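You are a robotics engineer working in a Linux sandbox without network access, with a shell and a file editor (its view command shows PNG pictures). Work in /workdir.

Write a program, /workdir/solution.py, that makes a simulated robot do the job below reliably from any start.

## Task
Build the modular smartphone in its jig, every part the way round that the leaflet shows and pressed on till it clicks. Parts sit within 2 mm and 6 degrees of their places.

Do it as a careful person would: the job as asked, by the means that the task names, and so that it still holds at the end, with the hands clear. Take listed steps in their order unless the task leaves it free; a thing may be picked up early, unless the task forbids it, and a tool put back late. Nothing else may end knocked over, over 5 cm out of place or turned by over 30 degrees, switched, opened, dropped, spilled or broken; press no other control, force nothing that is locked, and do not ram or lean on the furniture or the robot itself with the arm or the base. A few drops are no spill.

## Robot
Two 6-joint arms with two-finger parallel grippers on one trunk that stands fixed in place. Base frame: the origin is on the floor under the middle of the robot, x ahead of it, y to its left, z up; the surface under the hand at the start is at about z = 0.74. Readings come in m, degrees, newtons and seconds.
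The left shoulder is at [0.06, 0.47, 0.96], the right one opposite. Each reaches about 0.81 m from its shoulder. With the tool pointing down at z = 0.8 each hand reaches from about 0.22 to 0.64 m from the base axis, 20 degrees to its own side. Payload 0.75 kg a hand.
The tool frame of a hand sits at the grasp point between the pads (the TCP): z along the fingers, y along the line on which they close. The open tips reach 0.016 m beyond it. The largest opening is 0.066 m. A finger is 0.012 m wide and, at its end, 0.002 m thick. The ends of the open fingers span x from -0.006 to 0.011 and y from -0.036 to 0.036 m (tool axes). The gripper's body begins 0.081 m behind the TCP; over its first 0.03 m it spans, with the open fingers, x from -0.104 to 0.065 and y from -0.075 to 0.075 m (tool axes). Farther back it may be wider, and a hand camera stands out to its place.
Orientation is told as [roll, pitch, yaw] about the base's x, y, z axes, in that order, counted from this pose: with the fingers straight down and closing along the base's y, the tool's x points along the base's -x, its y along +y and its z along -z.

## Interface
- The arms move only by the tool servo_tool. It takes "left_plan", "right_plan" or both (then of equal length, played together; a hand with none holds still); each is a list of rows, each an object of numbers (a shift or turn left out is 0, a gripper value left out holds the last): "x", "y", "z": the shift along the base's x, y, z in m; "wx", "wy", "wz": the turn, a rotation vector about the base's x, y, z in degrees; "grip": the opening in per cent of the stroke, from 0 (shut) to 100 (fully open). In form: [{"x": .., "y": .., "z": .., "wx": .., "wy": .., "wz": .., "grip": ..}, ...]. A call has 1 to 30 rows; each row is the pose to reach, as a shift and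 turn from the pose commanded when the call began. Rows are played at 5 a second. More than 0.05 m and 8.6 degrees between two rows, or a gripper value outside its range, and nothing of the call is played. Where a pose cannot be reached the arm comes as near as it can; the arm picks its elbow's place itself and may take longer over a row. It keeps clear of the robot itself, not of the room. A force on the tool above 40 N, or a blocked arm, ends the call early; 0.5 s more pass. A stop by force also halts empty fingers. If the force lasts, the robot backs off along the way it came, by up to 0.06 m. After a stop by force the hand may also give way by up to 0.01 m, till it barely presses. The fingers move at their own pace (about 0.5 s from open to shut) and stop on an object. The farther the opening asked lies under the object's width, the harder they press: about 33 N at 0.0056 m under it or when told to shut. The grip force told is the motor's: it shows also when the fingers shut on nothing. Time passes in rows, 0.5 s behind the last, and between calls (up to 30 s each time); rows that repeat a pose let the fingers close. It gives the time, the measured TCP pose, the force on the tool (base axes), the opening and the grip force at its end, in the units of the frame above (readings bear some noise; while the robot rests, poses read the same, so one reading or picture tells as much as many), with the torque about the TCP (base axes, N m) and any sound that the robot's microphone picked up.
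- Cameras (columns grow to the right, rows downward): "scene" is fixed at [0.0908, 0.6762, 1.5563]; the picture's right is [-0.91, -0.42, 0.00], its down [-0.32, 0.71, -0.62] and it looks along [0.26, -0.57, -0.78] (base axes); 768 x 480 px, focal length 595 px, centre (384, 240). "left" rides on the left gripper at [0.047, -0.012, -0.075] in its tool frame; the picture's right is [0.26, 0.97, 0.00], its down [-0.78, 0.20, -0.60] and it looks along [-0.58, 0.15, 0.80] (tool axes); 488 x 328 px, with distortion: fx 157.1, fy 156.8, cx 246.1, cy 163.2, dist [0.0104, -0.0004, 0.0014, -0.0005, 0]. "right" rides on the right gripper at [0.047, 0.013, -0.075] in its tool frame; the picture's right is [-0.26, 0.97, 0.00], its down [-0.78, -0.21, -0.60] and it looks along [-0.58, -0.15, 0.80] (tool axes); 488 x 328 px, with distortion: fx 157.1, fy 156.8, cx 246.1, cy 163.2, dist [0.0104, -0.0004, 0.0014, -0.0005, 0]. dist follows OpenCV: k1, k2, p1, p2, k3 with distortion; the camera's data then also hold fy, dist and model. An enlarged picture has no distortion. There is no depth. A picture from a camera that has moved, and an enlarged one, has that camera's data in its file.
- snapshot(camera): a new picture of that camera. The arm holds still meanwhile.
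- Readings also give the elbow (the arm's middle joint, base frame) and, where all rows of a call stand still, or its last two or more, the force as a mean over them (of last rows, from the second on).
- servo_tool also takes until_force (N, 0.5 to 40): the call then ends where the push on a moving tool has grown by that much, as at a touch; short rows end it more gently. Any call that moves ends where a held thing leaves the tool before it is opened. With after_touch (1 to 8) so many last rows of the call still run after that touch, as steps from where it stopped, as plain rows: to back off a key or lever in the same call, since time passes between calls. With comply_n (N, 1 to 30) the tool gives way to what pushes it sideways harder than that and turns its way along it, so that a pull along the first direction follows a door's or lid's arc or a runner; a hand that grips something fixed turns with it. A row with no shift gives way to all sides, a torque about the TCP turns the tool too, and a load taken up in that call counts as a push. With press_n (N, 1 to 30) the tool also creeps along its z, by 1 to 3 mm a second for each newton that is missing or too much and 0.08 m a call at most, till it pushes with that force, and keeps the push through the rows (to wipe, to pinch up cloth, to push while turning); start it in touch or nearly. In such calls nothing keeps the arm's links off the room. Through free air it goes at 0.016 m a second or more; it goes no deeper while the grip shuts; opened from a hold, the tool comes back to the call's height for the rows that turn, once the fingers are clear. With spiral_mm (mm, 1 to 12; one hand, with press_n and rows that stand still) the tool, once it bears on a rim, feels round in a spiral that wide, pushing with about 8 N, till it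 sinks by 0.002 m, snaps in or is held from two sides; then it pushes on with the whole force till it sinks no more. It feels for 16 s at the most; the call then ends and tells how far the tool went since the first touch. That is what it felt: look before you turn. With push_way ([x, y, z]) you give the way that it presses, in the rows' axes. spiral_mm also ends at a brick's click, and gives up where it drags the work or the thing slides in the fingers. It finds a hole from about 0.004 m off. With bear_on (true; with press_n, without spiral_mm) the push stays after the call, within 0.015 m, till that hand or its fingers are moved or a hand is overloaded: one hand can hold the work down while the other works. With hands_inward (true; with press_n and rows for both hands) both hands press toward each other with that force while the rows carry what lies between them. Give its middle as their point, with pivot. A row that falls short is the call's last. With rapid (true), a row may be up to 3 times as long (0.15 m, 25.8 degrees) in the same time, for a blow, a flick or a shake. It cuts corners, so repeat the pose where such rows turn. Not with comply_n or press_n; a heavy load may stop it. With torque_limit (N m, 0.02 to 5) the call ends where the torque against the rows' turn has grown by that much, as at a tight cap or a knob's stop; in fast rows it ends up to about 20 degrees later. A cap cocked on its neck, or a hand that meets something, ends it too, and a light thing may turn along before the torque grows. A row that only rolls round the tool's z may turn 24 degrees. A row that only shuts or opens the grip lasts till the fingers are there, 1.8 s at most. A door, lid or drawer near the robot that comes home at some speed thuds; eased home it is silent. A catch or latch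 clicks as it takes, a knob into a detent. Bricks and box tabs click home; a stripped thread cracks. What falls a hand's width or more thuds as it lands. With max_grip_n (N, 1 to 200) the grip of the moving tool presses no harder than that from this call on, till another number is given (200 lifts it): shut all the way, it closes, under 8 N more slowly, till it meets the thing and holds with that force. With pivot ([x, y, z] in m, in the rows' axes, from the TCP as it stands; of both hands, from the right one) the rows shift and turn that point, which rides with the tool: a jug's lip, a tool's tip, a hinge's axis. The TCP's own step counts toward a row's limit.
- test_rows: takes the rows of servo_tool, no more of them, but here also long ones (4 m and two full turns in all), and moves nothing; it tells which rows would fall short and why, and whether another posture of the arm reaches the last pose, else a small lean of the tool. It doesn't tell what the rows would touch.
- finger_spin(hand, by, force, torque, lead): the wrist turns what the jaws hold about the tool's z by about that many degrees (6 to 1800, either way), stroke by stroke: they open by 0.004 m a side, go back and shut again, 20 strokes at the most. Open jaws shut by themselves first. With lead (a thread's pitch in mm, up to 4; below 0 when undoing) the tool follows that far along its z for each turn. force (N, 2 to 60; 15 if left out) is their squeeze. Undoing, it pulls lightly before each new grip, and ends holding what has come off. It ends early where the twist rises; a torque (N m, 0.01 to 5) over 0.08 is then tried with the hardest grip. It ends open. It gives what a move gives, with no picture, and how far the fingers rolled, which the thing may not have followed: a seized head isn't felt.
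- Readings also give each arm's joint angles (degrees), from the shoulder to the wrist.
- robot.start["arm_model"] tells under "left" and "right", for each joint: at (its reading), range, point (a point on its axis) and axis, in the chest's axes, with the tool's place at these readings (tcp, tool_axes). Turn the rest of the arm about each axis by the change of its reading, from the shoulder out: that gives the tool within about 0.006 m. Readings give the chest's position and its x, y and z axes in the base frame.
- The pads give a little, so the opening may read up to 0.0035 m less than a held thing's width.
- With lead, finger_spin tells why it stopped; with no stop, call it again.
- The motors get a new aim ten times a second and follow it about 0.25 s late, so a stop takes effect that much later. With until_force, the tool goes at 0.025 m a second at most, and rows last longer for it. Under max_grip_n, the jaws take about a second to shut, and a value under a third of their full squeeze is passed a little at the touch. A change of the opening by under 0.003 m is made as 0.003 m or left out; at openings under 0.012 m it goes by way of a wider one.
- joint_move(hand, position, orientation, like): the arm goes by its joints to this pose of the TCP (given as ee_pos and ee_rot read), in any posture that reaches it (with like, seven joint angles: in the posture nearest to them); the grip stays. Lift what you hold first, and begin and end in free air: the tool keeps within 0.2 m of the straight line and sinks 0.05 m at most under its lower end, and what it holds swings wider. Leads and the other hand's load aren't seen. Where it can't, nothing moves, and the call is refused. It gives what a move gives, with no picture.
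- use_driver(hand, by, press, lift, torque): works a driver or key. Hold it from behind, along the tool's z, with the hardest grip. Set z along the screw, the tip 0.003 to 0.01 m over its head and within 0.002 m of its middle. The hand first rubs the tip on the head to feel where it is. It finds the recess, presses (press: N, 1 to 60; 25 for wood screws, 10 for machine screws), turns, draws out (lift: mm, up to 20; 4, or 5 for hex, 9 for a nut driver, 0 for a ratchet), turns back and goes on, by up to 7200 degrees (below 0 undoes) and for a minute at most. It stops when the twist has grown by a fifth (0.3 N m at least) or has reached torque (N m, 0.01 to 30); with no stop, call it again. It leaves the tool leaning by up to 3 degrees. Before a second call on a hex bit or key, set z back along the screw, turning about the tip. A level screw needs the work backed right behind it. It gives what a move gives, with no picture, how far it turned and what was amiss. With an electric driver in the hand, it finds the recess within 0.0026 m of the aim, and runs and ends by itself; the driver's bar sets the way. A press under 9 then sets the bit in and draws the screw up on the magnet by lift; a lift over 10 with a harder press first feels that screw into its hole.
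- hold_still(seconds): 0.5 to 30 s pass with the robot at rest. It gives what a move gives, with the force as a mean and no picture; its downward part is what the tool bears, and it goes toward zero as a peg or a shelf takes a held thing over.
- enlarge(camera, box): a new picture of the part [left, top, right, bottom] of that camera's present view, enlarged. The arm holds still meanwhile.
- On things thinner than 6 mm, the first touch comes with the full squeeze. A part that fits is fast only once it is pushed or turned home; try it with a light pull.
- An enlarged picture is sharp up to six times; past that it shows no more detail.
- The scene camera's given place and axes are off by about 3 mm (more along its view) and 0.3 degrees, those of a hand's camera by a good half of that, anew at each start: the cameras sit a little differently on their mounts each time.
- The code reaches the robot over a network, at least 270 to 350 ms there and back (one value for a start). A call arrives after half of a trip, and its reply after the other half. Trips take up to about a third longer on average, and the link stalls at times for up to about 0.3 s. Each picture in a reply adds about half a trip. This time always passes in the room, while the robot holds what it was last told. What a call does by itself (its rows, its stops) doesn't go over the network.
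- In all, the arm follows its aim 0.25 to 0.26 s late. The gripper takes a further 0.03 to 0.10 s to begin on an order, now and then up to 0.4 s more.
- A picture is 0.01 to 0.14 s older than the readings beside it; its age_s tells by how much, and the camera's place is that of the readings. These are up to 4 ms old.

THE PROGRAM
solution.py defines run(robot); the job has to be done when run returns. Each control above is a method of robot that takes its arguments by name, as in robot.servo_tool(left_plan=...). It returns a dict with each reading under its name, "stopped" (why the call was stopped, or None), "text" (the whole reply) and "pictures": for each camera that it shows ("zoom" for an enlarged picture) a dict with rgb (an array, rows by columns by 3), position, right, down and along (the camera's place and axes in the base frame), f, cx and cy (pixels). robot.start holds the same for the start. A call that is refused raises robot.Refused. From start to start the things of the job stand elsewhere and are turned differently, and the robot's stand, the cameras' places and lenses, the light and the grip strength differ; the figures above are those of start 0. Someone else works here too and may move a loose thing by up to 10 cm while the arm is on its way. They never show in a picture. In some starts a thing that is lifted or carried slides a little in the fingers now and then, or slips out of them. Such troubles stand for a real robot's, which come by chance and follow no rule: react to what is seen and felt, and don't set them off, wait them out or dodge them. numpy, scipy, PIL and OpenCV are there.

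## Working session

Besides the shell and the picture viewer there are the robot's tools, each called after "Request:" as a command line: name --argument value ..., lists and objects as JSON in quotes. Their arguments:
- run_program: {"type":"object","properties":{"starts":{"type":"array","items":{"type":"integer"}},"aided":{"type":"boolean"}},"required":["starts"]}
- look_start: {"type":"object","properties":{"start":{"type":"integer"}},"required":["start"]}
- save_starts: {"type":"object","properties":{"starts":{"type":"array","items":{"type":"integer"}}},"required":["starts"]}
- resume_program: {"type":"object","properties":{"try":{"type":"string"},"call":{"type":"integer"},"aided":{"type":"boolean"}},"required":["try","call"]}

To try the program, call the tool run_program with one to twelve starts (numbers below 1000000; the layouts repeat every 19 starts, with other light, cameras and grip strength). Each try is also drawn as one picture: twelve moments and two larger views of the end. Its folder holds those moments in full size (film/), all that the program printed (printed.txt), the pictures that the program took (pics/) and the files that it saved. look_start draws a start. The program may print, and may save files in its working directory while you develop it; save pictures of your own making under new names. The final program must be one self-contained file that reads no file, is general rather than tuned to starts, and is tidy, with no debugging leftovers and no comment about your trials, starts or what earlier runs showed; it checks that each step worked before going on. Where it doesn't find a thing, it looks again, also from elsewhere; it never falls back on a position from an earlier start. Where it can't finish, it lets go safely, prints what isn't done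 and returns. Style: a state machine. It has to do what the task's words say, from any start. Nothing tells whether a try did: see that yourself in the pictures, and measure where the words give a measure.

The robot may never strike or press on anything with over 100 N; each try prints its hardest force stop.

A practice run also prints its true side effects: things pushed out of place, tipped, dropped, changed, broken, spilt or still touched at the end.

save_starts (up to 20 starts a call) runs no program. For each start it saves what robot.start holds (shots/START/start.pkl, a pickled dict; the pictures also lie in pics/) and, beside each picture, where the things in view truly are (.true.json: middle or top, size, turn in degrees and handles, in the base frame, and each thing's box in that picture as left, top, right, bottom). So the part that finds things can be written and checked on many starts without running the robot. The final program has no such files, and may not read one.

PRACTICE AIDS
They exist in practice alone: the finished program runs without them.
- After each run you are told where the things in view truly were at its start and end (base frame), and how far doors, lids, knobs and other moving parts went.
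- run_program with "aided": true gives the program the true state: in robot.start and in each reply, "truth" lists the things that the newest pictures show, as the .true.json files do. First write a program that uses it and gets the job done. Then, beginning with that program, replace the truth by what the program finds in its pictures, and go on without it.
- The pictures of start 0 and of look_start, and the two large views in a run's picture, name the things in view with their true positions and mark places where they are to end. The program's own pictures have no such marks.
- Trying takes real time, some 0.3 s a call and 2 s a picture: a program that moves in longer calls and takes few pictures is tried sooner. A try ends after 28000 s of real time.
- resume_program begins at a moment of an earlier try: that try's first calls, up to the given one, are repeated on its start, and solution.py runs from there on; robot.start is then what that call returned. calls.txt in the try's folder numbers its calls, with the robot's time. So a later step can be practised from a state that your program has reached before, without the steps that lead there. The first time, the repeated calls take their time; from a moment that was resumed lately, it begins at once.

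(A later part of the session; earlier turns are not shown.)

```bash
cd /workdir && ls dev tmp | head -100 && cat dev/build.py && cat dev/p0_head.py && cat dev/p1_models.tpl
```

```text
dev:
__pycache__
build.py
calib.py
dbg.py
p0_head.py
p1_models.tpl
p2_vision.py
p3_arm.py
p4_plan.py
sol.py
u.py
v.py
x.py

tmp:
a.png
b.png
c.png
c1.py
c2.py
c3.py
c4.py
c5.py
c6.py
c7.py
c8.py
f.py
fv.py
groups.pkl
id1.py
id2.py
id3.py
id4.py
id5.py
id6.py
id7.py
id8.py
id9.py
j1.py
j2.py
j3.py
k.py
lay.py
layouts.pkl
leaf.py
leaflet.png
m0.png
m1.png
m2.png
m3.png
m4.png
mo.py
mont.py
p1.py
pl.py
r.py
reach.py
reach2.py
s1.py
t1.py
t2.py
t3.py
tr.py
tr2.py
import re,os,sys
D='/workdir/dev/'
def params(): return {m[1]:float(m[2]) for m in re.finditer(r'<(\w+)=(-?[\d.]+)>',open(D+'p1_models.tpl').read())}
def models(P=None,exact=False):
    P=P or params()
    return re.sub(r'<([a-z]\w+)(=-?[\d.]+)?>',lambda m:repr(float(P[m[1]])) if exact else '%g'%P[m[1]],open(D+'p1_models.tpl').read())
def setp(**kw):
    s=open(D+'p1_models.tpl').read()
    for k,v in kw.items():
        s,n=re.subn(r'<%s=-?[\d.]+>'%k,'<%s=%g>'%(k,v),s); assert n==1,k
    open(D+'p1_models.tpl','w').write(s)
def build():
    s=open(D+'p0_head.py').read()+models()
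    for f in('p2_vision.py','p3_arm.py','p4_plan.py','p5_task.py'):
        if os.path.exists(D+f): s+=open(D+f).read()
    open(D+'sol.py','w').write(s.rstrip()+'\n'); return s
if __name__=='__main__': build()
"""Builds the modular smartphone in its jig.

The things of the job are described as small solid models. Their edges are
fitted to the pictures, which tells where a hand truly is, where a part lies and
how it sits in the fingers. A state machine takes the parts in the leaflet's
order: find, pick, set into the pocket, press till it clicks, check.

Lengths are in mm, poses are 4 x 4 matrices in the base frame.
"""
import copy
import itertools

import cv2
import numpy as np
from scipy.spatial import ConvexHull
from scipy.spatial.transform import Rotation

UP = np.array([0.0, 0.0, 1.0])
FINGERS_DOWN = np.diag([-1.0, 1.0, -1.0])


# ---------------------------------------------------------------- geometry

def pose(at=(0, 0, 0), turn=None):
    matrix = np.eye(4)
    matrix[:3, 3] = at
    if turn is not None:
        matrix[:3, :3] = turn
    return matrix


def about(axis, degrees):
    """The turn about the x, y or z axis, or about several in a row."""
    return Rotation.from_euler(axis, degrees, degrees=True).as_matrix()


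def flat(x, y, z, yaw=0.0):
    return pose((x, y, z), about("z", yaw))


def inverse(matrix):
    return pose(-matrix[:3, :3].T @ matrix[:3, 3], matrix[:3, :3].T)


def apply(matrix, points):
    return np.asarray(points, float) @ matrix[:3, :3].T + matrix[:3, 3]


def to_vector(matrix):
    """A pose as its shift and its rotation vector in degrees."""
    return np.r_[matrix[:3, 3], Rotation.from_matrix(matrix[:3, :3]).as_rotvec(degrees=True)]


def from_vector(vector):
    return pose(vector[:3], Rotation.from_rotvec(vector[3:], degrees=True).as_matrix())


def difference(first, second):
    """How far one pose is from another, along and about the base's axes."""
    return to_vector(pose((first - second)[:3, 3], first[:3, :3] @ second[:3, :3].T))


def raised(matrix, height):
    return pose(height * UP) @ matrix


def yaw_of(matrix):
    return np.degrees(np.arctan2(matrix[1, 0], matrix[0, 0]))


def tilt_of(matrix):
    return np.degrees(np.arccos(np.clip(matrix[2, 2], -1, 1)))


def wrap(degrees, period=360.0):
    return (degrees + period / 2) % period - period / 2


def unit(vectors):
    return vectors / (np.linalg.norm(vectors, axis=-1, keepdims=True) + 1e-12)


# ------------------------------------------------------------------ models

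BLACK, SLATE, GREY, WHITE = (28, 28, 32), (70, 74, 84), (120, 122, 128), (200, 200, 205)
STEEL, GOLD, NAVY, PINK = (165, 165, 168), (200, 155, 50), (25, 35, 85), (175, 130, 145)
CREAM, BOARD, BENCH, ORANGE = (190, 186, 170), (165, 163, 156), (100, 130, 155), (200, 95, 40)


class Solid:
    """A convex solid between two rings of corners. A shiny one may look light or dark;
    of a vague one only the bulk is known, so it hides things but its edges aren't used."""

    def __init__(self, low, high, colour, shiny=False, vague=False):
        self.corners = np.vstack([low, high]).astype(float)
        self.colour, self.shiny, self.vague = np.array(colour, float), shiny, vague
        self.planes = np.unique(ConvexHull(self.corners).equations.round(5), axis=0)
        n = len(low)
        edges = [(n + i, n + (i + 1) % n) for i in range(n)]
        if np.linalg.norm(self.corners[0] - self.corners[n]) > 0.35:
            edges += [(i, (i + 1) % n) for i in range(n)]
            edges += [(i, n + i) for i in range(n) if n == 4]
        self.edges = np.array(edges)


def ring(x, y, length, width, z, radius=0.0):
    """The corners of a rectangle, rounded by radius."""
    arc = np.radians(np.linspace(0, 90, 4 if radius < 3 else 8) if radius else [45])
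    points = [(x + sx * (length / 2 - radius) + radius * np.cos(a + k * np.pi / 2),
               y + sy * (width / 2 - radius) + radius * np.sin(a + k * np.pi / 2), z)
              for k, (sx, sy) in enumerate([(1, 1), (-1, 1), (-1, -1), (1, -1)]) for a in arc]
    return np.array(points)


def block(x, y, length, width, bottom, top, colour, radius=0.0, **looks):
    return Solid(ring(x, y, length, width, bottom, radius), ring(x, y, length, width, top, radius), colour, **looks)


def disc(x, y, diameter, bottom, top, colour, **looks):
    angles = np.linspace(0, 2 * np.pi, 32 if diameter > 8 else 16, endpoint=False)
    rim = np.c_[x + diameter / 2 * np.cos(angles), y + diameter / 2 * np.sin(angles), np.zeros(len(angles))]
    return Solid(rim + bottom * UP, rim + top * UP, colour, **looks)


def fence(x, y, length, width, bottom, top, colour, play=<play=0.24>, wall=<wall=1.28>, bevel=<bevel=1.13>, **looks):
    """The four bevelled walls of a pocket for a part of that length and width."""
    section = (play, bottom), (play, top - bevel), (play + wall, top), (play + wall, bottom)
    corners = np.stack([ring(x, y, length + 2 * out, width + 2 * out, z) for out, z in section], axis=1)
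    return [Solid(corners[i - 1], corners[i], colour, **looks) for i in range(4)]


def camera_module(size, height, colour, lens, glass, top):
    return [block(0, 0, size, size, 0, height, colour, shiny=colour == STEEL),
            disc(0, 0, lens, height, top, BLACK), disc(0, 0, glass, top, top + 0.05, NAVY)]


def plug_socket(x, y, z):
    return fence(x, y, <sockx=6>, <socky=7>, z, z + <sockh=1.5>, BLACK) + [block(x, y, 3, 5, z, z + <sockpad=0.2>, GOLD)]


def contact(x, length, z, width=3.0):
    return block(x, 0, width, length, z, z + 0.1, GOLD)


# Each part has its origin in the middle of its underside, and the phone's axes: x along the
# phone away from its cameras, y across it toward the rear cameras.
SHAPES = {
    "battery": [block(0, 0, 56, 60, 0, <bath=5.61>, (42, 42, 48)),
                block(<bandx=-24.56>, 0, <bandl=6.88>, <bandw=58.97>, <bath>, <bath> + 0.1, (190, 160, 40)),
                block(<barx=-3.84>, <bary=-19.37>, <barl=24.3>, <barw=9.27>, <bath>, <bath> + 0.1, WHITE)],
    "logic board": [block(0, 0, 24, 40, 0, <logh=3>, (35, 85, 58)),
                    block(<chipx=0>, <chipy=-7>, <chipl=12>, <chipl>, <logh>, <logh> + <chiph=0.2>, BLACK),
                    *fence(<shx=0>, <shy=-7>, 18, 22, <logh>, <logh> + <shfh=1.6>, STEEL, shiny=True),
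                    *plug_socket(<lsx=4>, <lsy=13.8>, <logh>)],
    "silver camera": camera_module(15, <silh=5.26>, STEEL, <sill=12.64>, <silg=7.32>, <silt=6.03>),
    "gold camera": camera_module(12, <golh=4.85>, (185, 145, 45), <goll=10>, <golg=5.96>, <golt=5.75>),
    "earpiece": [block(0, 0, 8, 16, 0, <earh=4.33>, SLATE), block(0, 0, <earl=5.56>, <earw=12.59>, <earh>, <earh> + 0.1, (135, 142, 155))],
    "red camera": camera_module(9, <redh=4.26>, (160, 35, 30), <redl=7.5>, <redg=4.39>, <redt=5.39>),
    "chip shield": [block(0, 0, 18, 22, 0, <shih=3.66>, STEEL, shiny=True),
                    *[disc(x, y, <shid=1.5>, <shih>, <shih> + 0.05, BLACK) for x in (-<shix=5>, <shix>) for y in (-<shiy=7>, 0, <shiy>)]],
    "vibration module": [block(0, 0, 11, 11, 0, <vibh=4.01>, (170, 95, 45)), disc(0, 0, <vibd=7.3>, <vibh>, <vibh> + 0.1, STEEL)],
    "headphone module": [block(0, 0, 14, 8, 0, <heah=5>, (110, 55, 150)), contact(<heax=-4.99>, <heal=6.13>, <heah>)],
    "socket board": [block(0, 0, 14, 28, 0, <soch=3>, (45, 75, 150)),
                     block(<usbx=3.55>, <usby=-6.97>, <usbl=6.71>, <usbw=7.98>, <soch>, <usbh=5.34>, STEEL, 1.0, shiny=True),
                     *plug_socket(<ssx=-3.5>, <ssy=3.8>, <soch>)],
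    "card reader": [block(0, 0, 18, 20, 0, <carh=4.07>, WHITE), contact(<carx=-6.77>, <carl=15.01>, <carh>),
                    block(<cplx=2>, 0, <cpll=12.6>, <cplw=15>, <carh>, <carh> + 0.1, STEEL, shiny=True)],
    "speaker": [block(0, 0, 18, 28, 0, <speh=4.62>, BLACK), contact(<spex=-6.51>, <spel=14.23>, <speh>),
                block(<grix=2.17>, 0, <gril=11.15>, <griw=22.21>, <speh>, <speh> + 0.1, (135, 142, 155))],
    "flex strip": [block(0, 0, <flexl=100>, <flexw=7.1>, <flexz=2.29>, <flexz> + 0.3, (175, 105, 35)),
                   block(0, 0, <stil=22>, <flexw>, <flexz>, <stih=5.18>, SLATE),
                   *[block(x, 0, <plul=6>, <pluw=7>, 0, <flexz>, BLACK) for x in (-<plux=50.5>, <plux>)],
                   *[block(x, 0, <plul>, <pluw>, <flexz>, <pluh=2.78>, STEEL, shiny=True) for x in (-<plux>, <plux>)]],
    "back shell": [block(0, 0, 152, 72, 0, <sheh=11.15>, ORANGE, <sher=6.91>),
                   disc(<knox=6>, 0, <knod=34>, <knob=15.2>, <knot=21.01>, BLACK), disc(<knox>, 0, 24, <sheh>, <knob>, BLACK, vague=True),
                   disc(-62, 22, <hol1=11.61>, <sheh>, <sheh> + 0.05, (55, 55, 55)), disc(-42, 22, <hol2=8.56>, <sheh>, <sheh> + 0.05, (55, 55, 55))],
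    "lens bezel": [block(0, 0, 40, 20, 0, <bezh=3.73>, BLACK, <bezr=1.02>),
                   *[disc(x, 0, d, <bezh>, <bezh> + 0.2, WHITE) for x, d in ((-10, <bez1=15.11>), (10, <bez2=10.1>))],
                   *[disc(x, 0, d, <bezh>, <bezh> + 0.3, NAVY) for x, d in ((-10, <bez3=12.32>), (10, <bez4=7.39>))]],
}
SIZES = {name: solids[0].corners.max(0) * (2, 2, 1) for name, solids in SHAPES.items()}

# The middles of the pockets in the frame, whose origin is the middle of its floor.
POCKETS = {
    "battery": (0, 0), "logic board": (<p1x=-45>, <p1y=-10>), "silver camera": (<p2x=-62>, <p2y=22>), "gold camera": (<p3x=-42>, <p3y=22>),
    "earpiece": (<p4x=-66.5>, <p4y=-1>), "red camera": (<p5x=-66>, <p5y=-23>), "vibration module": (<p6x=63>, <p6y=-24>),
    "headphone module": (<p7x=62.5>, <p7y=24>), "socket board": (<p8x=63.5>, <p8y=0>), "card reader": (<p9x=42>, <p9y=20.5>), "speaker": (<pax=42>, <pay=-17>),
}
FLOOR_HEIGHT = <floorh=17>


def jig_shape():
    plate, rim = <jigz=-4.33>, <rimz=-0.42>
    solids = [block(0, 0, <jigl=195.12>, <jigw=111.64>, -FLOOR_HEIGHT, plate, CREAM, <jigr=6.02>),
              block(0, 0, <nestl=153.74>, <nestw=74.22>, plate, plate + 0.1, (85, 82, 72)),
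              *fence(0, 0, <nestl>, <nestw>, plate, rim, CREAM, 0, <rimw=5.18>, 0),
              block(0, 0, 152, 72, plate, <frz=-0.1>, BLACK, <frr=7.56>), block(0, 0, <flol=148.03>, <flow=68.25>, -0.3, 0, GREY, <flor=5.23>)]
    for side in (-1, 1):
        solids += [block(0, side * <lipy=33.6>, <lipl=134>, <lipt=1.2>, 0, <liph=3>, SLATE, vague=True),
                   block(side * <lipx=73.6>, 0, <lipt>, <lipw=54>, 0, <liph>, SLATE, vague=True)]
        solids += [disc(side * 90, y, 8, plate, plate + <scrh=1>, STEEL, vague=True) for y in (-48, 48)]
    for name, (x, y) in POCKETS.items():
        length, width, _ = SIZES[name]
        solids += fence(x, y, length, width, 0, <wallh=1.7>, BLACK)
        if name in ("silver camera", "gold camera", "earpiece", "red camera", "vibration module"):
            solids.append(block(x, y, <padw=3.07>, <padw>, 0, 0.1, GOLD))
        else:
            solids.append(block(x - length / 2 + <padin=2.52>, y, <padw>, <padf=0.6> * width, 0, 0.1, GOLD))
    return solids


# Where the parts are laid out on the posts of the two boards.
BOARDS = {
    "left board": {"logic board": (60, 65), "socket board": (65, -70), "gold camera": (0, 0), "earpiece": (60, -5),
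                   "card reader": (-60, 0), "vibration module": (0, 70), "chip shield": (-60, 70), "lens bezel": (-35, -70)},
    "right board": {"silver camera": (-60, -15), "red camera": (0, -15), "speaker": (55, 65),
                    "headphone module": (60, -10), "flex strip": (0, -78)},
}
BOARD_TOP, POST_TOP = <boardh=4.24>, 12.0


def board_shape(name):
    solids = [block(0, 0, 200, 230, 0, BOARD_TOP, BOARD, <boardr=8>)]
    for part, (x, y) in BOARDS[name].items():
        length, width, _ = SIZES[part]
        if part == "flex strip":
            solids += [block(x + end, y, 8, 16, BOARD_TOP, POST_TOP, PINK, vague=True) for end in (-50, 50)]
        else:
            solids.append(block(x, y, max(length - 6, 5), max(width - 6, 5), BOARD_TOP, POST_TOP, PINK))
    if name == "right board":
        solids.append(block(<pinkx=-45>, <pinky=65>, <pinkl=50>, <pinkw=54>, BOARD_TOP, POST_TOP, PINK))
    return solids


SHAPES["jig"] = jig_shape()
SHAPES.update({name: board_shape(name) for name in BOARDS})
SIZES.update({name: SHAPES[name][0].corners.max(0) * (2, 2, 1) for name in ("jig", *BOARDS)})

# The fingertips' straight ends, in the tool's axes.
TIP_X, TIP_Z, TIP_WIDTH = <tipx=2.5>, 16.0, <tipw=10.14>


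def finger_shape(side):
    """A finger whose inner face ends in the plane y = 0, and that stands out to one side."""
    back, front = TIP_X - TIP_WIDTH / 2, TIP_X + TIP_WIDTH / 2
    end = [(back, <fi0=-0.06>, <fz0=15.89>), (front, <fi0>, TIP_Z), (<fx0=7.36>, <fo0=1.79>, <fz1=16>), (back, <fo0>, <fz0>)]
    middle = [(<fb1=-12.46>, <fi1=2.66>, -12), (<ff1=12.79>, <fi2=1.58>, -12), (<ff2=12.9>, <fo1=14.1>, -12), (<fb1>, <fo1>, -12)]
    root = [(x, y, z) for z, xs, ys in ((-60, (-26, 30), (4, 42)), (-20, (-12, 16), (3, 24))) for x in xs for y in ys]
    mirror = np.array([1, side, 1])
    return [Solid(mirror * middle, mirror * end, BLACK), Solid(mirror * root[:4], mirror * root[4:], BLACK, vague=True)]


FINGERS = {side: finger_shape(side) for side in (-1, 1)}


class Body:
    def __init__(self, name, at, solids=None):
        self.name, self.pose, self.solids = name, at, solids or SHAPES[name]

    def moved(self, at):
        return Body(self.name, at, self.solids)

    def corners(self):
        return apply(self.pose, np.vstack([solid.corners for solid in self.solids]))

    def around(self, margin):
        """The corners of a box that leaves margin mm around the body."""
        length, width, height = SIZES[self.name]
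        return apply(self.pose, np.vstack([ring(0, 0, length + 2 * margin, width + 2 * margin, z) for z in (0, height)]))


def distance(points, bodies):
    """About how far each point is from the nearest of these bodies; below zero inside one."""
    nearest = np.full(points.shape[:-1], 99.0)
    for body in bodies:
        local = apply(inverse(body.pose), points)
        for solid in body.solids:
            nearest = np.minimum(nearest, (local @ solid.planes[:, :3].T + solid.planes[:, 3]).max(-1))
    return nearest


def fingers(tool, opening):
    return [Body("finger", tool @ pose((0, side * opening / 2, 0)), FINGERS[side]) for side in (-1, 1)]
```

```bash
cd /workdir && cat dev/p2_vision.py
```

```text
# ------------------------------------------------------------------ vision

class Picture:
    """A picture without distortion, and the pose of the camera that took it."""

    def __init__(self, data):
        self.rgb = data["rgb"].astype(np.float32)
        self.size = np.array(self.rgb.shape[1::-1])
        self.f, self.centre = data["f"], np.array([data["cx"], data["cy"]]) - 0.5
        axes = Rotation.from_matrix(np.array([data["right"], data["down"], data["along"]]).T)
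        self.pose = pose(1000 * np.array(data["position"]), axes.as_matrix())

    def moved(self, at):
        other = copy.copy(self)
        other.pose = at
        return other

    def project(self, points):
        """The pixels of points, and their depths."""
        local = apply(inverse(self.pose), points)
        return self.centre + self.f * local[..., :2] / np.maximum(local[..., 2:], 1.0), local[..., 2]

    def rays(self, pixels):
        return np.c_[(pixels - self.centre) / self.f, np.ones(len(pixels))] @ self.pose[:3, :3].T

    def shows(self, points, margin=3):
        pixels, depth = self.project(points)
        return (depth > 15) & np.all((pixels > margin) & (pixels < self.size - 1 - margin), axis=-1)

    def colours(self, pixels):
        pixels = pixels.astype(np.float32)
        return cv2.remap(self.rgb, pixels[..., 0], pixels[..., 1], cv2.INTER_CUBIC, borderMode=cv2.BORDER_REPLICATE)


def enlarge(robot, camera, view, points):
    """An enlarged picture of the part of a camera's view that holds these points."""
    pixels = np.clip(view.project(points)[0], 0, view.size)
    low, high = pixels.min(0), pixels.max(0)
    size = view.size * np.clip(np.max((high - low) / view.size), 1 / 6, 0.99)
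    corner = np.clip((low + high - size) / 2, 0.1, view.size - size - 0.1)
    reply = robot.enlarge(camera=camera, box=np.r_[corner, corner + size].tolist())
    return Picture(reply["pictures"]["zoom"]).moved(view.pose)


class Cast:
    """What the models say a camera sees at some pixels."""

    def __init__(self, picture, pixels, bodies):
        count = len(pixels)
        self.depth, self.body = np.full(count, np.inf), np.full(count, -1)
        self.colour = np.tile(np.array(BENCH, float), (count, 1))
        self.shiny, self.vague = np.zeros(count, bool), np.zeros(count, bool)
        rays, (us, vs) = picture.rays(pixels), pixels.T.copy()
        for number, body in enumerate(bodies):
            to_camera = inverse(picture.pose) @ body.pose
            eye, local_rays = inverse(to_camera)[:3, 3], rays @ body.pose[:3, :3]
            for solid in body.solids:
                corners = apply(to_camera, solid.corners)
                if corners[:, 2].max() < 1:
                    continue
                outline = picture.centre + picture.f * corners[:, :2] / np.maximum(corners[:, 2:], 0.01)
                low, high = outline.min(0), outline.max(0)
                near = np.flatnonzero((us >= low[0]) & (us <= high[0]) & (vs >= low[1]) & (vs <= high[1]))
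                if len(near):
                    self.meet(solid, number, body.pose[2, :3], eye, local_rays[near], near)

    def meet(self, solid, number, up, eye, rays, near):
        slope = solid.planes[:, :3] @ rays.T + 1e-12
        reach = -(solid.planes[:, :3] @ eye + solid.planes[:, 3])[:, None] / slope
        entries = np.where(slope < 0, reach, -np.inf)
        enter, leave = entries.max(0), np.where(slope > 0, reach, np.inf).min(0)
        hit = (enter < leave) & (enter > 0) & (enter < self.depth[near])
        light = 0.7 + 0.3 * np.maximum(solid.planes[:, :3] @ up, 0)
        index = near[hit]
        self.depth[index], self.body[index] = enter[hit], number
        self.colour[index] = solid.colour * light[entries[:, hit].argmax(0), None]
        self.shiny[index], self.vague[index] = solid.shiny, solid.vague


class Edges:
    """Points on the visible edges of some bodies, with the change of colour across each."""

    def __init__(self, picture, bodies, others, spacing=4.0):
        starts, ends, owner = [], [], []
        for number, body in enumerate(bodies):
            for solid in body.solids:
                if not solid.vague:
                    corners = apply(body.pose, solid.corners)
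                    starts.append(corners[solid.edges[:, 0]])
                    ends.append(corners[solid.edges[:, 1]])
                    owner.append(np.full(len(solid.edges), number))
        starts, ends, owner = np.vstack(starts), np.vstack(ends), np.concatenate(owner)
        depth = np.maximum(picture.project((starts + ends) / 2)[1], 80)
        lengths = np.linalg.norm(ends - starts, axis=1) * picture.f / depth / spacing
        counts = (lengths + np.arange(len(lengths)) * 0.618 % 1).astype(int)
        edge = np.repeat(np.arange(len(counts)), counts)
        share = (np.arange(len(edge)) - (np.cumsum(counts) - counts)[edge] + 0.5) / counts[edge]
        points = starts[edge] + share[:, None] * (ends - starts)[edge]
        inside = picture.shows(points)
        edge, share, points = edge[inside], share[inside], points[inside]
        pixels, depth = picture.project(points)
        along = unit(picture.project(points + 0.1 * unit((ends - starts)[edge]))[0] - pixels)
        normals = along[:, ::-1] * (1, -1)
        seen = Cast(picture, np.vstack([pixels + step * normals for step in (0, -1.2, 1.2)]), bodies + others)
        colour, body = seen.colour.reshape(3, -1, 3), seen.body.reshape(3, -1)
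        contrast = colour[2] - colour[1]
        keep = ((seen.depth[:len(points)] > depth - 0.08) & ~seen.vague.reshape(3, -1).any(0)
                & (np.linalg.norm(contrast, axis=1) > 0.36 * (colour[1:].mean((0, 2)) + 40))
                & np.any(body[1:] == owner[edge], axis=0))
        shiny = seen.shiny.reshape(3, -1)[1:]
        self.either_way = (shiny.any(0) & (np.where(shiny[..., None], 999, colour[1:]).min((0, 2)) > 65))[keep]
        self.points, self.normals, self.contrast = points[keep], normals[keep], unit(contrast[keep])
        self.owner, self.edge, self.share = owner[edge][keep], edge[keep], share[keep]
        self.blur = np.maximum(0.25 * picture.f / depth[keep], 1.0)

    def find(self, picture, points, reach):
        """How far along its normal the picture shows each point's edge, and how clearly (0 to 1)."""
        steps = np.arange(-np.ceil(reach) - 2, np.ceil(reach) + 2.1)
        lines = picture.project(points)[0][:, None] + steps[:, None] * self.normals[:, None]
        along = self.normals[:, None, ::-1] * (1, -1)
        profile = sum(picture.colours(lines + k * along) for k in (-1, 0, 1)) / 3
        change = (profile[:, 2:] - profile[:, :-2]) / (profile.mean((1, 2), keepdims=True) + 40)
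        total = np.linalg.norm(change, axis=2)
        wanted = np.einsum("nsc,nc->ns", change, self.contrast)
        score = np.where(self.either_way[:, None], 0.7 * total, wanted - 0.4 * np.sqrt(np.maximum(total ** 2 - wanted ** 2, 0)))
        before, middle, after = score[:, :-2], score[:, 1:-1], score[:, 2:]
        clear = np.where((middle > before) & (middle >= after), np.clip((middle - 0.04) / 0.16, 0, 1), 0)
        best = np.argmax(clear * np.sqrt(np.abs(middle)) * np.exp(-(steps[2:-2] / reach) ** 2), axis=1)
        rows = np.arange(len(best))
        a, b, c = before[rows, best], middle[rows, best], after[rows, best]
        return steps[2:-2][best] + np.clip((c - a) / (2 * (2 * b - a - c) + 1e-9), -0.5, 0.5), clear[rows, best]

    def slopes(self, picture, points, frame):
        """The motion of each point along its normal, in pixels, per mm and degree that frame moves."""
        local = apply(inverse(picture.pose), points)
        gradient = np.c_[self.normals, -np.sum(self.normals * local[:, :2], axis=1) / local[:, 2]] * picture.f / local[:, 2:]
        gradient = gradient @ picture.pose[:3, :3].T @ frame[:3, :3]
        return np.c_[gradient, np.radians(np.cross(apply(inverse(frame), points), gradient))]


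class Fit:
    """Moves bodies as one till their edges lie on those of a picture.

    The others stay and only hide things. doubt is how far the bodies may be off along and about the
    axes of frame, after the motion start. The outcome is the motion in the base frame, and the share
    of the edges that were found, in all (score) and for each body (found).
    """

    def __init__(self, picture, bodies, others, frame, doubt, reaches, start=np.eye(4)):
        self.motion, self.score, self.found = start, 0.0, {}
        frame, prior, step = from_vector(to_vector(start @ frame)), np.diag(1 / np.square(doubt)), np.zeros(6)
        for reach in reaches:
            drawn = self.motion
            edges = Edges(picture, [body.moved(drawn @ body.pose) for body in bodies], others)
            if len(edges.points) < 15:
                return
            for _ in range(3):
                points = apply(self.motion @ inverse(drawn), edges.points)
                offsets, clarity = edges.find(picture, points, reach)
                slopes = edges.slopes(picture, points, frame @ from_vector(step))
                change, trust = np.zeros(6), min(1.0, 200 / len(offsets))
                for width in (reach, 0.6 * reach, 0.4 * reach, 0.3 * reach):
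                    weights = trust * clarity / (1 + ((offsets - slopes @ change) / width) ** 2) ** 2
                    information = slopes.T @ (weights[:, None] * slopes) + prior
                    change = np.linalg.solve(information, slopes.T @ (weights * offsets) - prior @ step)
                step = step + change
                self.motion = frame @ from_vector(step) @ inverse(frame) @ start
        good = clarity * (np.abs(offsets - slopes @ change) < edges.blur)
        self.score = good.mean()
        self.found = {body.name: good[edges.owner == k].mean() for k, body in enumerate(bodies) if np.sum(edges.owner == k) >= 15}


def outlines(image, valid):
    """The colour gradients of a top view, levelled so that weak and strong edges count alike."""
    smooth = cv2.GaussianBlur(np.log(np.maximum(image, 0).astype(np.float32) + 30), (0, 0), 1.0)
    gradient = np.dstack([cv2.Sobel(smooth, cv2.CV_32F, *way, scale=0.125) for way in ((1, 0), (0, 1))])
    gradient /= np.sqrt(np.sum(gradient ** 2, axis=2, keepdims=True) + 0.06 ** 2)
    return gradient * cv2.erode(valid.astype(np.uint8), np.ones((5, 5)))[..., None]


def search(picture, bodies, hiding, middle, span, yaws, grain, count=1):
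    """Slides and turns bodies about middle, over a top view of the picture with grain mm to the
    pixel. Returns the best (score, motion) pairs."""
    corners = np.vstack([body.corners() for body in bodies])
    half = int(np.linalg.norm(corners[:, :2] - middle[:2], axis=1).max() / grain) + 5
    slide = int(span / grain)

    def grid(cells):
        xs, ys = np.meshgrid(*[np.arange(-cells, cells + 1) * grain] * 2)
        return middle + np.dstack([xs, ys, 0 * xs])

    ground = grid(half + slide)
    pixels, valid = picture.project(ground)[0], picture.shows(ground, 1)
    if hiding:
        valid[valid] = Cast(picture, pixels[valid], hiding).body < 0
    fine = grain * picture.f / picture.project(middle)[1]
    soft = copy.copy(picture)
    soft.rgb = cv2.GaussianBlur(picture.rgb, (0, 0), max(0.3, 0.35 * fine))
    view = outlines(soft.colours(pixels), valid)
    patch = picture.project(grid(half))[0].reshape(-1, 2)
    shape, hits, model, drawn_at = (2 * half + 1,) * 2, [], None, None
    for yaw in yaws:
        turn = pose(middle) @ flat(0, 0, 0, yaw) @ pose(-middle)
        if model is None or abs(yaw - drawn_at) > 20:
            drawn = Cast(picture, patch, [body.moved(turn @ body.pose) for body in bodies])
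            model, drawn_at = drawn.colour.reshape(*shape, 3).astype(np.float32), yaw
        turned = cv2.warpAffine(model, cv2.getRotationMatrix2D((half, half), drawn_at - yaw, 1), shape, borderValue=BENCH)
        template = outlines(turned, np.ones(shape, bool))
        match = sum(cv2.matchTemplate(view[..., k:k + 3], template[..., k:k + 3], cv2.TM_CCORR) for k in (0, 3))
        match /= np.sum(template ** 2)
        for _ in range(count):
            _, score, _, (u, v) = cv2.minMaxLoc(match)
            hits.append((score, pose(((u - slide) * grain, (v - slide) * grain, 0)) @ turn))
            cv2.circle(match, (u, v), max(3, half // 2), -1, -1)
    return sorted(hits, key=lambda hit: -hit[0])[:count]



def match(picture, bodies, others, frame, doubt, span, turn):
    """Fits bodies from where they are thought to be or, if that fits badly, from where a search
    within span mm and turn degrees finds them."""
    middle = bodies[0].pose[:3, 3]
    pixel = picture.project(middle)[1] / picture.f
    reaches = (16, 8, 4, 2) if pixel < 0.25 else (8, 4, 2)
    best = Fit(picture, bodies, others, frame, doubt, reaches)
    if best.score < 0.7:
        grain = max(np.hypot(*SIZES[bodies[0].name][:2]) / 120, pixel, 0.3)
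        for _, start in search(picture, bodies, [], middle, span, np.arange(-turn, turn + 1, 4), grain, 2):
            best = max(best, Fit(picture, bodies, others, frame, doubt, reaches, start), key=lambda fit: fit.score)
    return best
```

```bash
cd /workdir && cat dev/p3_arm.py
```

```text
# -------------------------------------------------------------------- arms

UPPER_ARM, FOREARM, HAND = 305.9, 300.0, 199.7
STROKE = 66.0
SHOULDER = np.eye(6)[1]
# For each joint, in degrees: how far its aim has to lead before it overcomes its friction,
# and how far it strays from move to move.
STICKING = np.array([0.22, 0.25, 0.4, 0.03, 0.03, 0.3])
STRAYING = np.array([0.12, 0.12, 0.2, 0.13, 0.22, 0.15])
STIFFNESS = np.radians([43, 265, 227, 78, 37, 10])  # N m to the degree


class Trouble(Exception):
    """A step didn't work."""


class Arm:
    """One arm with its hand and camera.

    tip is the true pose of the middle between the fingertips' ends. It is reckoned from the readings,
    the joints' offsets that were learnt from pictures, and what the last picture left over.
    """

    def __init__(self, robot, side):
        self.robot, self.side = robot, side
        start = robot.start
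        self.shoulder = 1000 * (start["chest position"] + np.array(start["arm_model"][side]["point"][1]) @ start["chest axes"])
        self.offsets, self.shift, self.turn = np.zeros(6), np.eye(4), np.eye(4)
        self.displacement, self.doubt = np.zeros(3), np.diag([1.5, 1.5, 1.5, 3, 3, 3, 5, 5, 5]) ** 2
        self.held, self.clicks = None, 0
        self.relax()
        self.tip_in_tool = pose((TIP_X, 0, TIP_Z))
        self.read(start)
        self.first_view = Picture(start["pictures"][side])
        self.mount = inverse(self.forward(self.joints)) @ self.first_view.pose

    def forward(self, joints):
        """The tool's pose for these angles: waist, shoulder, elbow, roll, pitch and twist."""
        upper = about("ZY", joints[:2])
        fore = upper @ about("y", joints[2])
        hand = fore @ about("ZYZ", joints[3:])
        return pose(self.shoulder + UPPER_ARM * upper[:, 2] + FOREARM * fore[:, 2] + HAND * hand[:, 2], hand)

    def backward(self, tool):
        """The angles for a pose of the tool, or for each of a list of poses."""
        x, y, z = (tool[..., :3, 3] - HAND * tool[..., :3, 2] - self.shoulder).T
        elbow = np.arccos(np.clip((x * x + y * y + z * z - UPPER_ARM ** 2 - FOREARM ** 2) / (2 * UPPER_ARM * FOREARM), -1, 1))
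        lift = np.arctan2(np.hypot(x, y), z) - np.arctan2(FOREARM * np.sin(elbow), UPPER_ARM + FOREARM * np.cos(elbow))
        waist = np.arctan2(y, x)
        xs, ys, zs = (about("zy", -np.degrees([waist, lift + elbow]).T) @ tool[..., :3, :3]).T
        return np.degrees([waist, lift, elbow, np.arctan2(zs[1], zs[0]), np.arccos(zs[2]), np.arctan2(ys[2], -xs[2])]).T

    def true_tool(self, joints):
        return self.shift @ self.forward(joints + self.offsets) @ self.turn

    def joints_for(self, tip):
        return self.backward(inverse(self.shift) @ tip @ inverse(self.turn @ self.tip_in_tool)) - self.offsets

    @property
    def tip(self):
        return self.tip_at(self.joints)

    @property
    def view(self):
        return self.first_view.moved(self.true_tool(self.joints) @ self.mount)

    def bodies(self):
        """The fingers, and what they hold."""
        tool = self.true_tool(self.joints)
        return fingers(tool, self.opening) + ([self.held.moved(self.tip @ self.held.pose)] if self.held else [])

    def photo(self, points):
        return enlarge(self.robot, self.side, self.view, points)

    def learn(self, tool, doubt):
        """Takes in where a picture shows the tool to be, with that doubt along and about the base's axes."""
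        def miss(errors):
            return difference(pose(errors[6:]) @ self.forward(self.joints + errors[:6]), tool)
        errors = before = np.r_[self.offsets, self.displacement]
        for _ in range(3):
            slopes = np.transpose([miss(errors + step) - miss(errors - step) for step in 0.5 * np.eye(9)])
            gain = self.doubt @ slopes.T @ np.linalg.inv(slopes @ self.doubt @ slopes.T + np.diag(doubt) ** 2)
            errors = before - gain @ (miss(errors) + slopes @ (before - errors))
        self.doubt = self.doubt - gain @ slopes @ self.doubt + 0.001 * np.eye(9)
        self.offsets, self.displacement = errors[:6], errors[6:]
        model = self.forward(self.joints + self.offsets)
        self.shift, self.turn = pose((tool - model)[:3, 3]), pose(turn=model[:3, :3].T @ tool[:3, :3])

    def calibrate(self):
        """Finds the open fingertips in the camera's picture."""
        tool = self.true_tool(self.joints)
        picture = self.photo(apply(tool, [(x, y, TIP_Z) for x in (-12, 12) for y in (-42, 42)]))
        fit = Fit(picture, self.bodies(), [], self.tip, (3, 3, 3, 0.05, 0.05, 0.05), (20, 12, 6, 3, 2))
        if fit.score > 0.6:
            self.mount = inverse(fit.motion @ tool) @ picture.pose
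        return fit.score > 0.6

    def tip_at(self, joints):
        return self.true_tool(joints) @ self.tip_in_tool

    def miss(self, tip):
        return difference(self.tip, tip)

    def levers(self, joints):
        """How the fingertips move along and about the base's axes for a degree of each joint."""
        return np.transpose([difference(self.tip_at(joints + step), self.tip_at(joints - step)) for step in 0.5 * np.eye(6)])

    def leaning(self, force):
        """How far the joints' aims have to lead for the fingertips to push down with this force."""
        return -np.degrees(force * self.levers(self.joints)[2]) / 1000 / STIFFNESS

    def sticking(self, joints):
        """The shoulder sticks the more, the farther the arm reaches out."""
        return self.friction + SHOULDER * np.linalg.norm((self.forward(joints)[:3, 3] - self.shoulder)[:2]) / 1000

    def read(self, reply):
        side = self.side
        turn = about("xyz", reply[side + "_ee_rot"]) @ np.diag([-1.0, 1.0, -1.0])
        self.joints = self.backward(pose(1000 * np.array(reply[side + "_ee_pos"]), turn))
        self.force = np.array(reply.get(side + "_mean force", reply[side + "_wrist_force"]))
        self.opening = 1000 * reply[side + "_grip_width"]
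        heard = "".join(line for line in reply["text"].splitlines() if line.startswith("heard"))
        self.clicks += heard.count("snap") + heard.count("click")

    def play(self, aims, opening=None):
        """Leads the joints' aim through these angles, a row for each, or more where the step is long."""
        played = [self.joints + self.lead]
        for joints in aims:
            step = np.linalg.norm(difference(self.forward(joints), self.forward(played[-1])).reshape(2, 3), axis=1)
            played += list(np.linspace(played[-1], joints, 2 + int(np.max(step / (45, 8))))[1:])
        grip = {} if opening is None else {"grip": float(np.clip(100 * opening / STROKE, 0, 100))}
        for first in range(0, len(played) - 1, 30):
            start, *tools = [self.forward(joints) for joints in played[first:first + 31]]
            steps = [(difference(tool, start) / (1000, 1000, 1000, 1, 1, 1)).round(6).tolist() for tool in tools]
            rows = [dict(zip(("x", "y", "z", "wx", "wy", "wz"), step), **grip) for step in steps]
            reply = self.robot.servo_tool(**{self.side + "_plan": rows})
            self.read(reply)
            if reply["stopped"]:
                self.relax()
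                raise Trouble(reply["stopped"])
        self.lead = played[-1] - self.joints

    def relax(self):
        """Forgets what was learnt about the joints' aims and friction."""
        self.lead, self.friction = np.zeros(6), STICKING.copy()
        self.unsure = np.array([np.diag([1.0, 0.4 * band]) ** 2 for band in STICKING])

    def follow(self, path, ways, opening=None):
        """Moves through these angles in free air. Each joint is led by its friction in the way that it
        goes, and is left at rest in the end. Where the joints stop tells about their aims and friction."""
        travelled = np.abs(path[-1] - self.joints).max()
        aims = [joints + way * self.sticking(joints) for joints, way in zip([self.joints, *path], [ways[0], *ways])]
        self.play(aims + aims[-1:] * 2 + [path[-1]], opening)
        self.unsure += np.diag([0.03 + min(0.03 * travelled, 0.7), 0.01]) ** 2
        slopes = np.c_[np.ones(6), ways[-1]]
        spread = np.einsum("jab,jb->ja", self.unsure, slopes)
        noise = STRAYING ** 2 + ((1 - np.abs(ways[-1])) * 2 * self.friction) ** 2
        gain = spread / (np.sum(spread * slopes, axis=1) + noise)[:, None]
        self.unsure -= gain[:, :, None] * spread[:, None, :]
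        self.friction = np.clip(self.friction + gain[:, 1] * self.lead, 0, 3 * STICKING)
        self.lead = self.lead * (1 - gain[:, 0])

    def line(self, start, end):
        """Joint angles close together between these two, with the wrist on a straight line."""
        first, last = self.forward(start), self.forward(end)
        path = [start]
        for share in np.linspace(0, 1, 31)[1:]:
            blend = first + share * (last - first)
            wrist = pose(blend[:3, 3] - HAND * blend[:3, 2] + HAND * unit(blend[:3, 2]), np.c_[blend[:3, :2], unit(blend[:3, 2])])
            path.append(np.r_[self.backward(wrist)[:5], start[5] + share * (end[5] - start[5])])

    def travel(self, *tips, opening=None):
        """Goes through these poses on straight lines."""
        path, ways = [self.joints], []
        for tip in tips:
            line = self.line(path[-1], self.joints_for(tip))
            tools = [self.forward(joints) for joints in line]
            steps = np.array([difference(a, b) for a, b in zip(tools, tools[1:])]).reshape(-1, 2, 3)
            rows = np.r_[0, np.cumsum((np.linalg.norm(steps, axis=2) / (20, 6)).max(1))]
            marks = np.linspace(0, rows[-1], int(rows[-1]) + 2)
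            leg = np.transpose([np.interp(marks, rows, angles) for angles in line.T])
            path += list(leg[1:])
            ways += list(np.clip(np.diff(leg, axis=0) / 0.08, -1, 1))
        self.follow(path[1:], ways, opening)

    def nearest(self, tip, slack):
        """The joint angles for a short move. Waist, elbow and twist stick, so they stay where they
        are nearly right, and the wrist makes up for it."""
        joints = self.joints_for(tip)
        free = np.abs(joints - self.joints) >= slack * np.array([0.25, 0, 0.6, 0, 0, 0.5])
        joints = np.where(free, joints, self.joints)
        weights = np.array([1, 1, 1, 0.05, 0.05, 0.3])
        wanted = weights * difference(tip, self.tip_at(joints))
        joints[free] += np.linalg.lstsq(weights[:, None] * self.levers(joints)[:, free], wanted, rcond=None)[0]
        return joints

    def step(self, tip, slack=1.0):
        """A short, slow move."""
        joints = self.nearest(tip, slack)
        rows = 1 + int(np.linalg.norm(self.miss(tip)[:3]) / 2.5)
        self.follow(np.linspace(self.joints, joints, rows + 1)[1:], [np.clip((joints - self.joints) / 0.08, -1, 1)] * rows)

    def settle(self, tip, tolerance, slack=1.0):
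        """Short moves till the fingertips are within tolerance of that pose: sideways, upright and in degrees."""
        for attempt in range(20):
            if np.all(np.abs(self.miss(tip)) <= np.array(tolerance)[[0, 0, 1, 2, 2, 2]] * (1 + attempt / 15)):
                return
            self.step(tip, slack)
            if self.force[2] > 8:
                break
        self.relax()
        raise Trouble("the hand doesn't come to its place")

    def land(self, tip, slack, force=3.0):
        """Sinks from a little above till the fingertips, or what they hold, bear at about that pose, and eases off."""
        joints = self.nearest(tip, slack)
        lead = np.maximum(np.clip((joints - self.joints) / 0.08, -1, 1), 2 * SHOULDER - 1) * self.sticking(joints)
        poised = np.where(SHOULDER, self.joints, joints)
        lean = self.leaning(force)
        rest = SHOULDER * lead
        self.play([poised + lead - rest] * 2 + list(np.linspace(poised, joints + lean, 6) + rest) + [joints + lean + rest, joints, joints])

    def press(self, forces):
        """Pushes down with one force after the other till something clicks, and eases off."""
        joints, clicks, lean = self.joints, self.clicks, self.leaning(1.0)
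        poised = joints + SHOULDER * self.sticking(joints)
        for low, high in zip([0, *forces], forces):
            self.play([poised + force * lean for force in [*np.linspace(low, high, 4), high, high]])
            if self.clicks > clicks or self.force[2] > 31:
                break
        self.play([poised + share * high * lean for share in (0.6, 0.3, 0)] + [self.joints] * 2)

    def grip(self, opening):
        self.play([self.joints + self.lead] * 3, opening)
```

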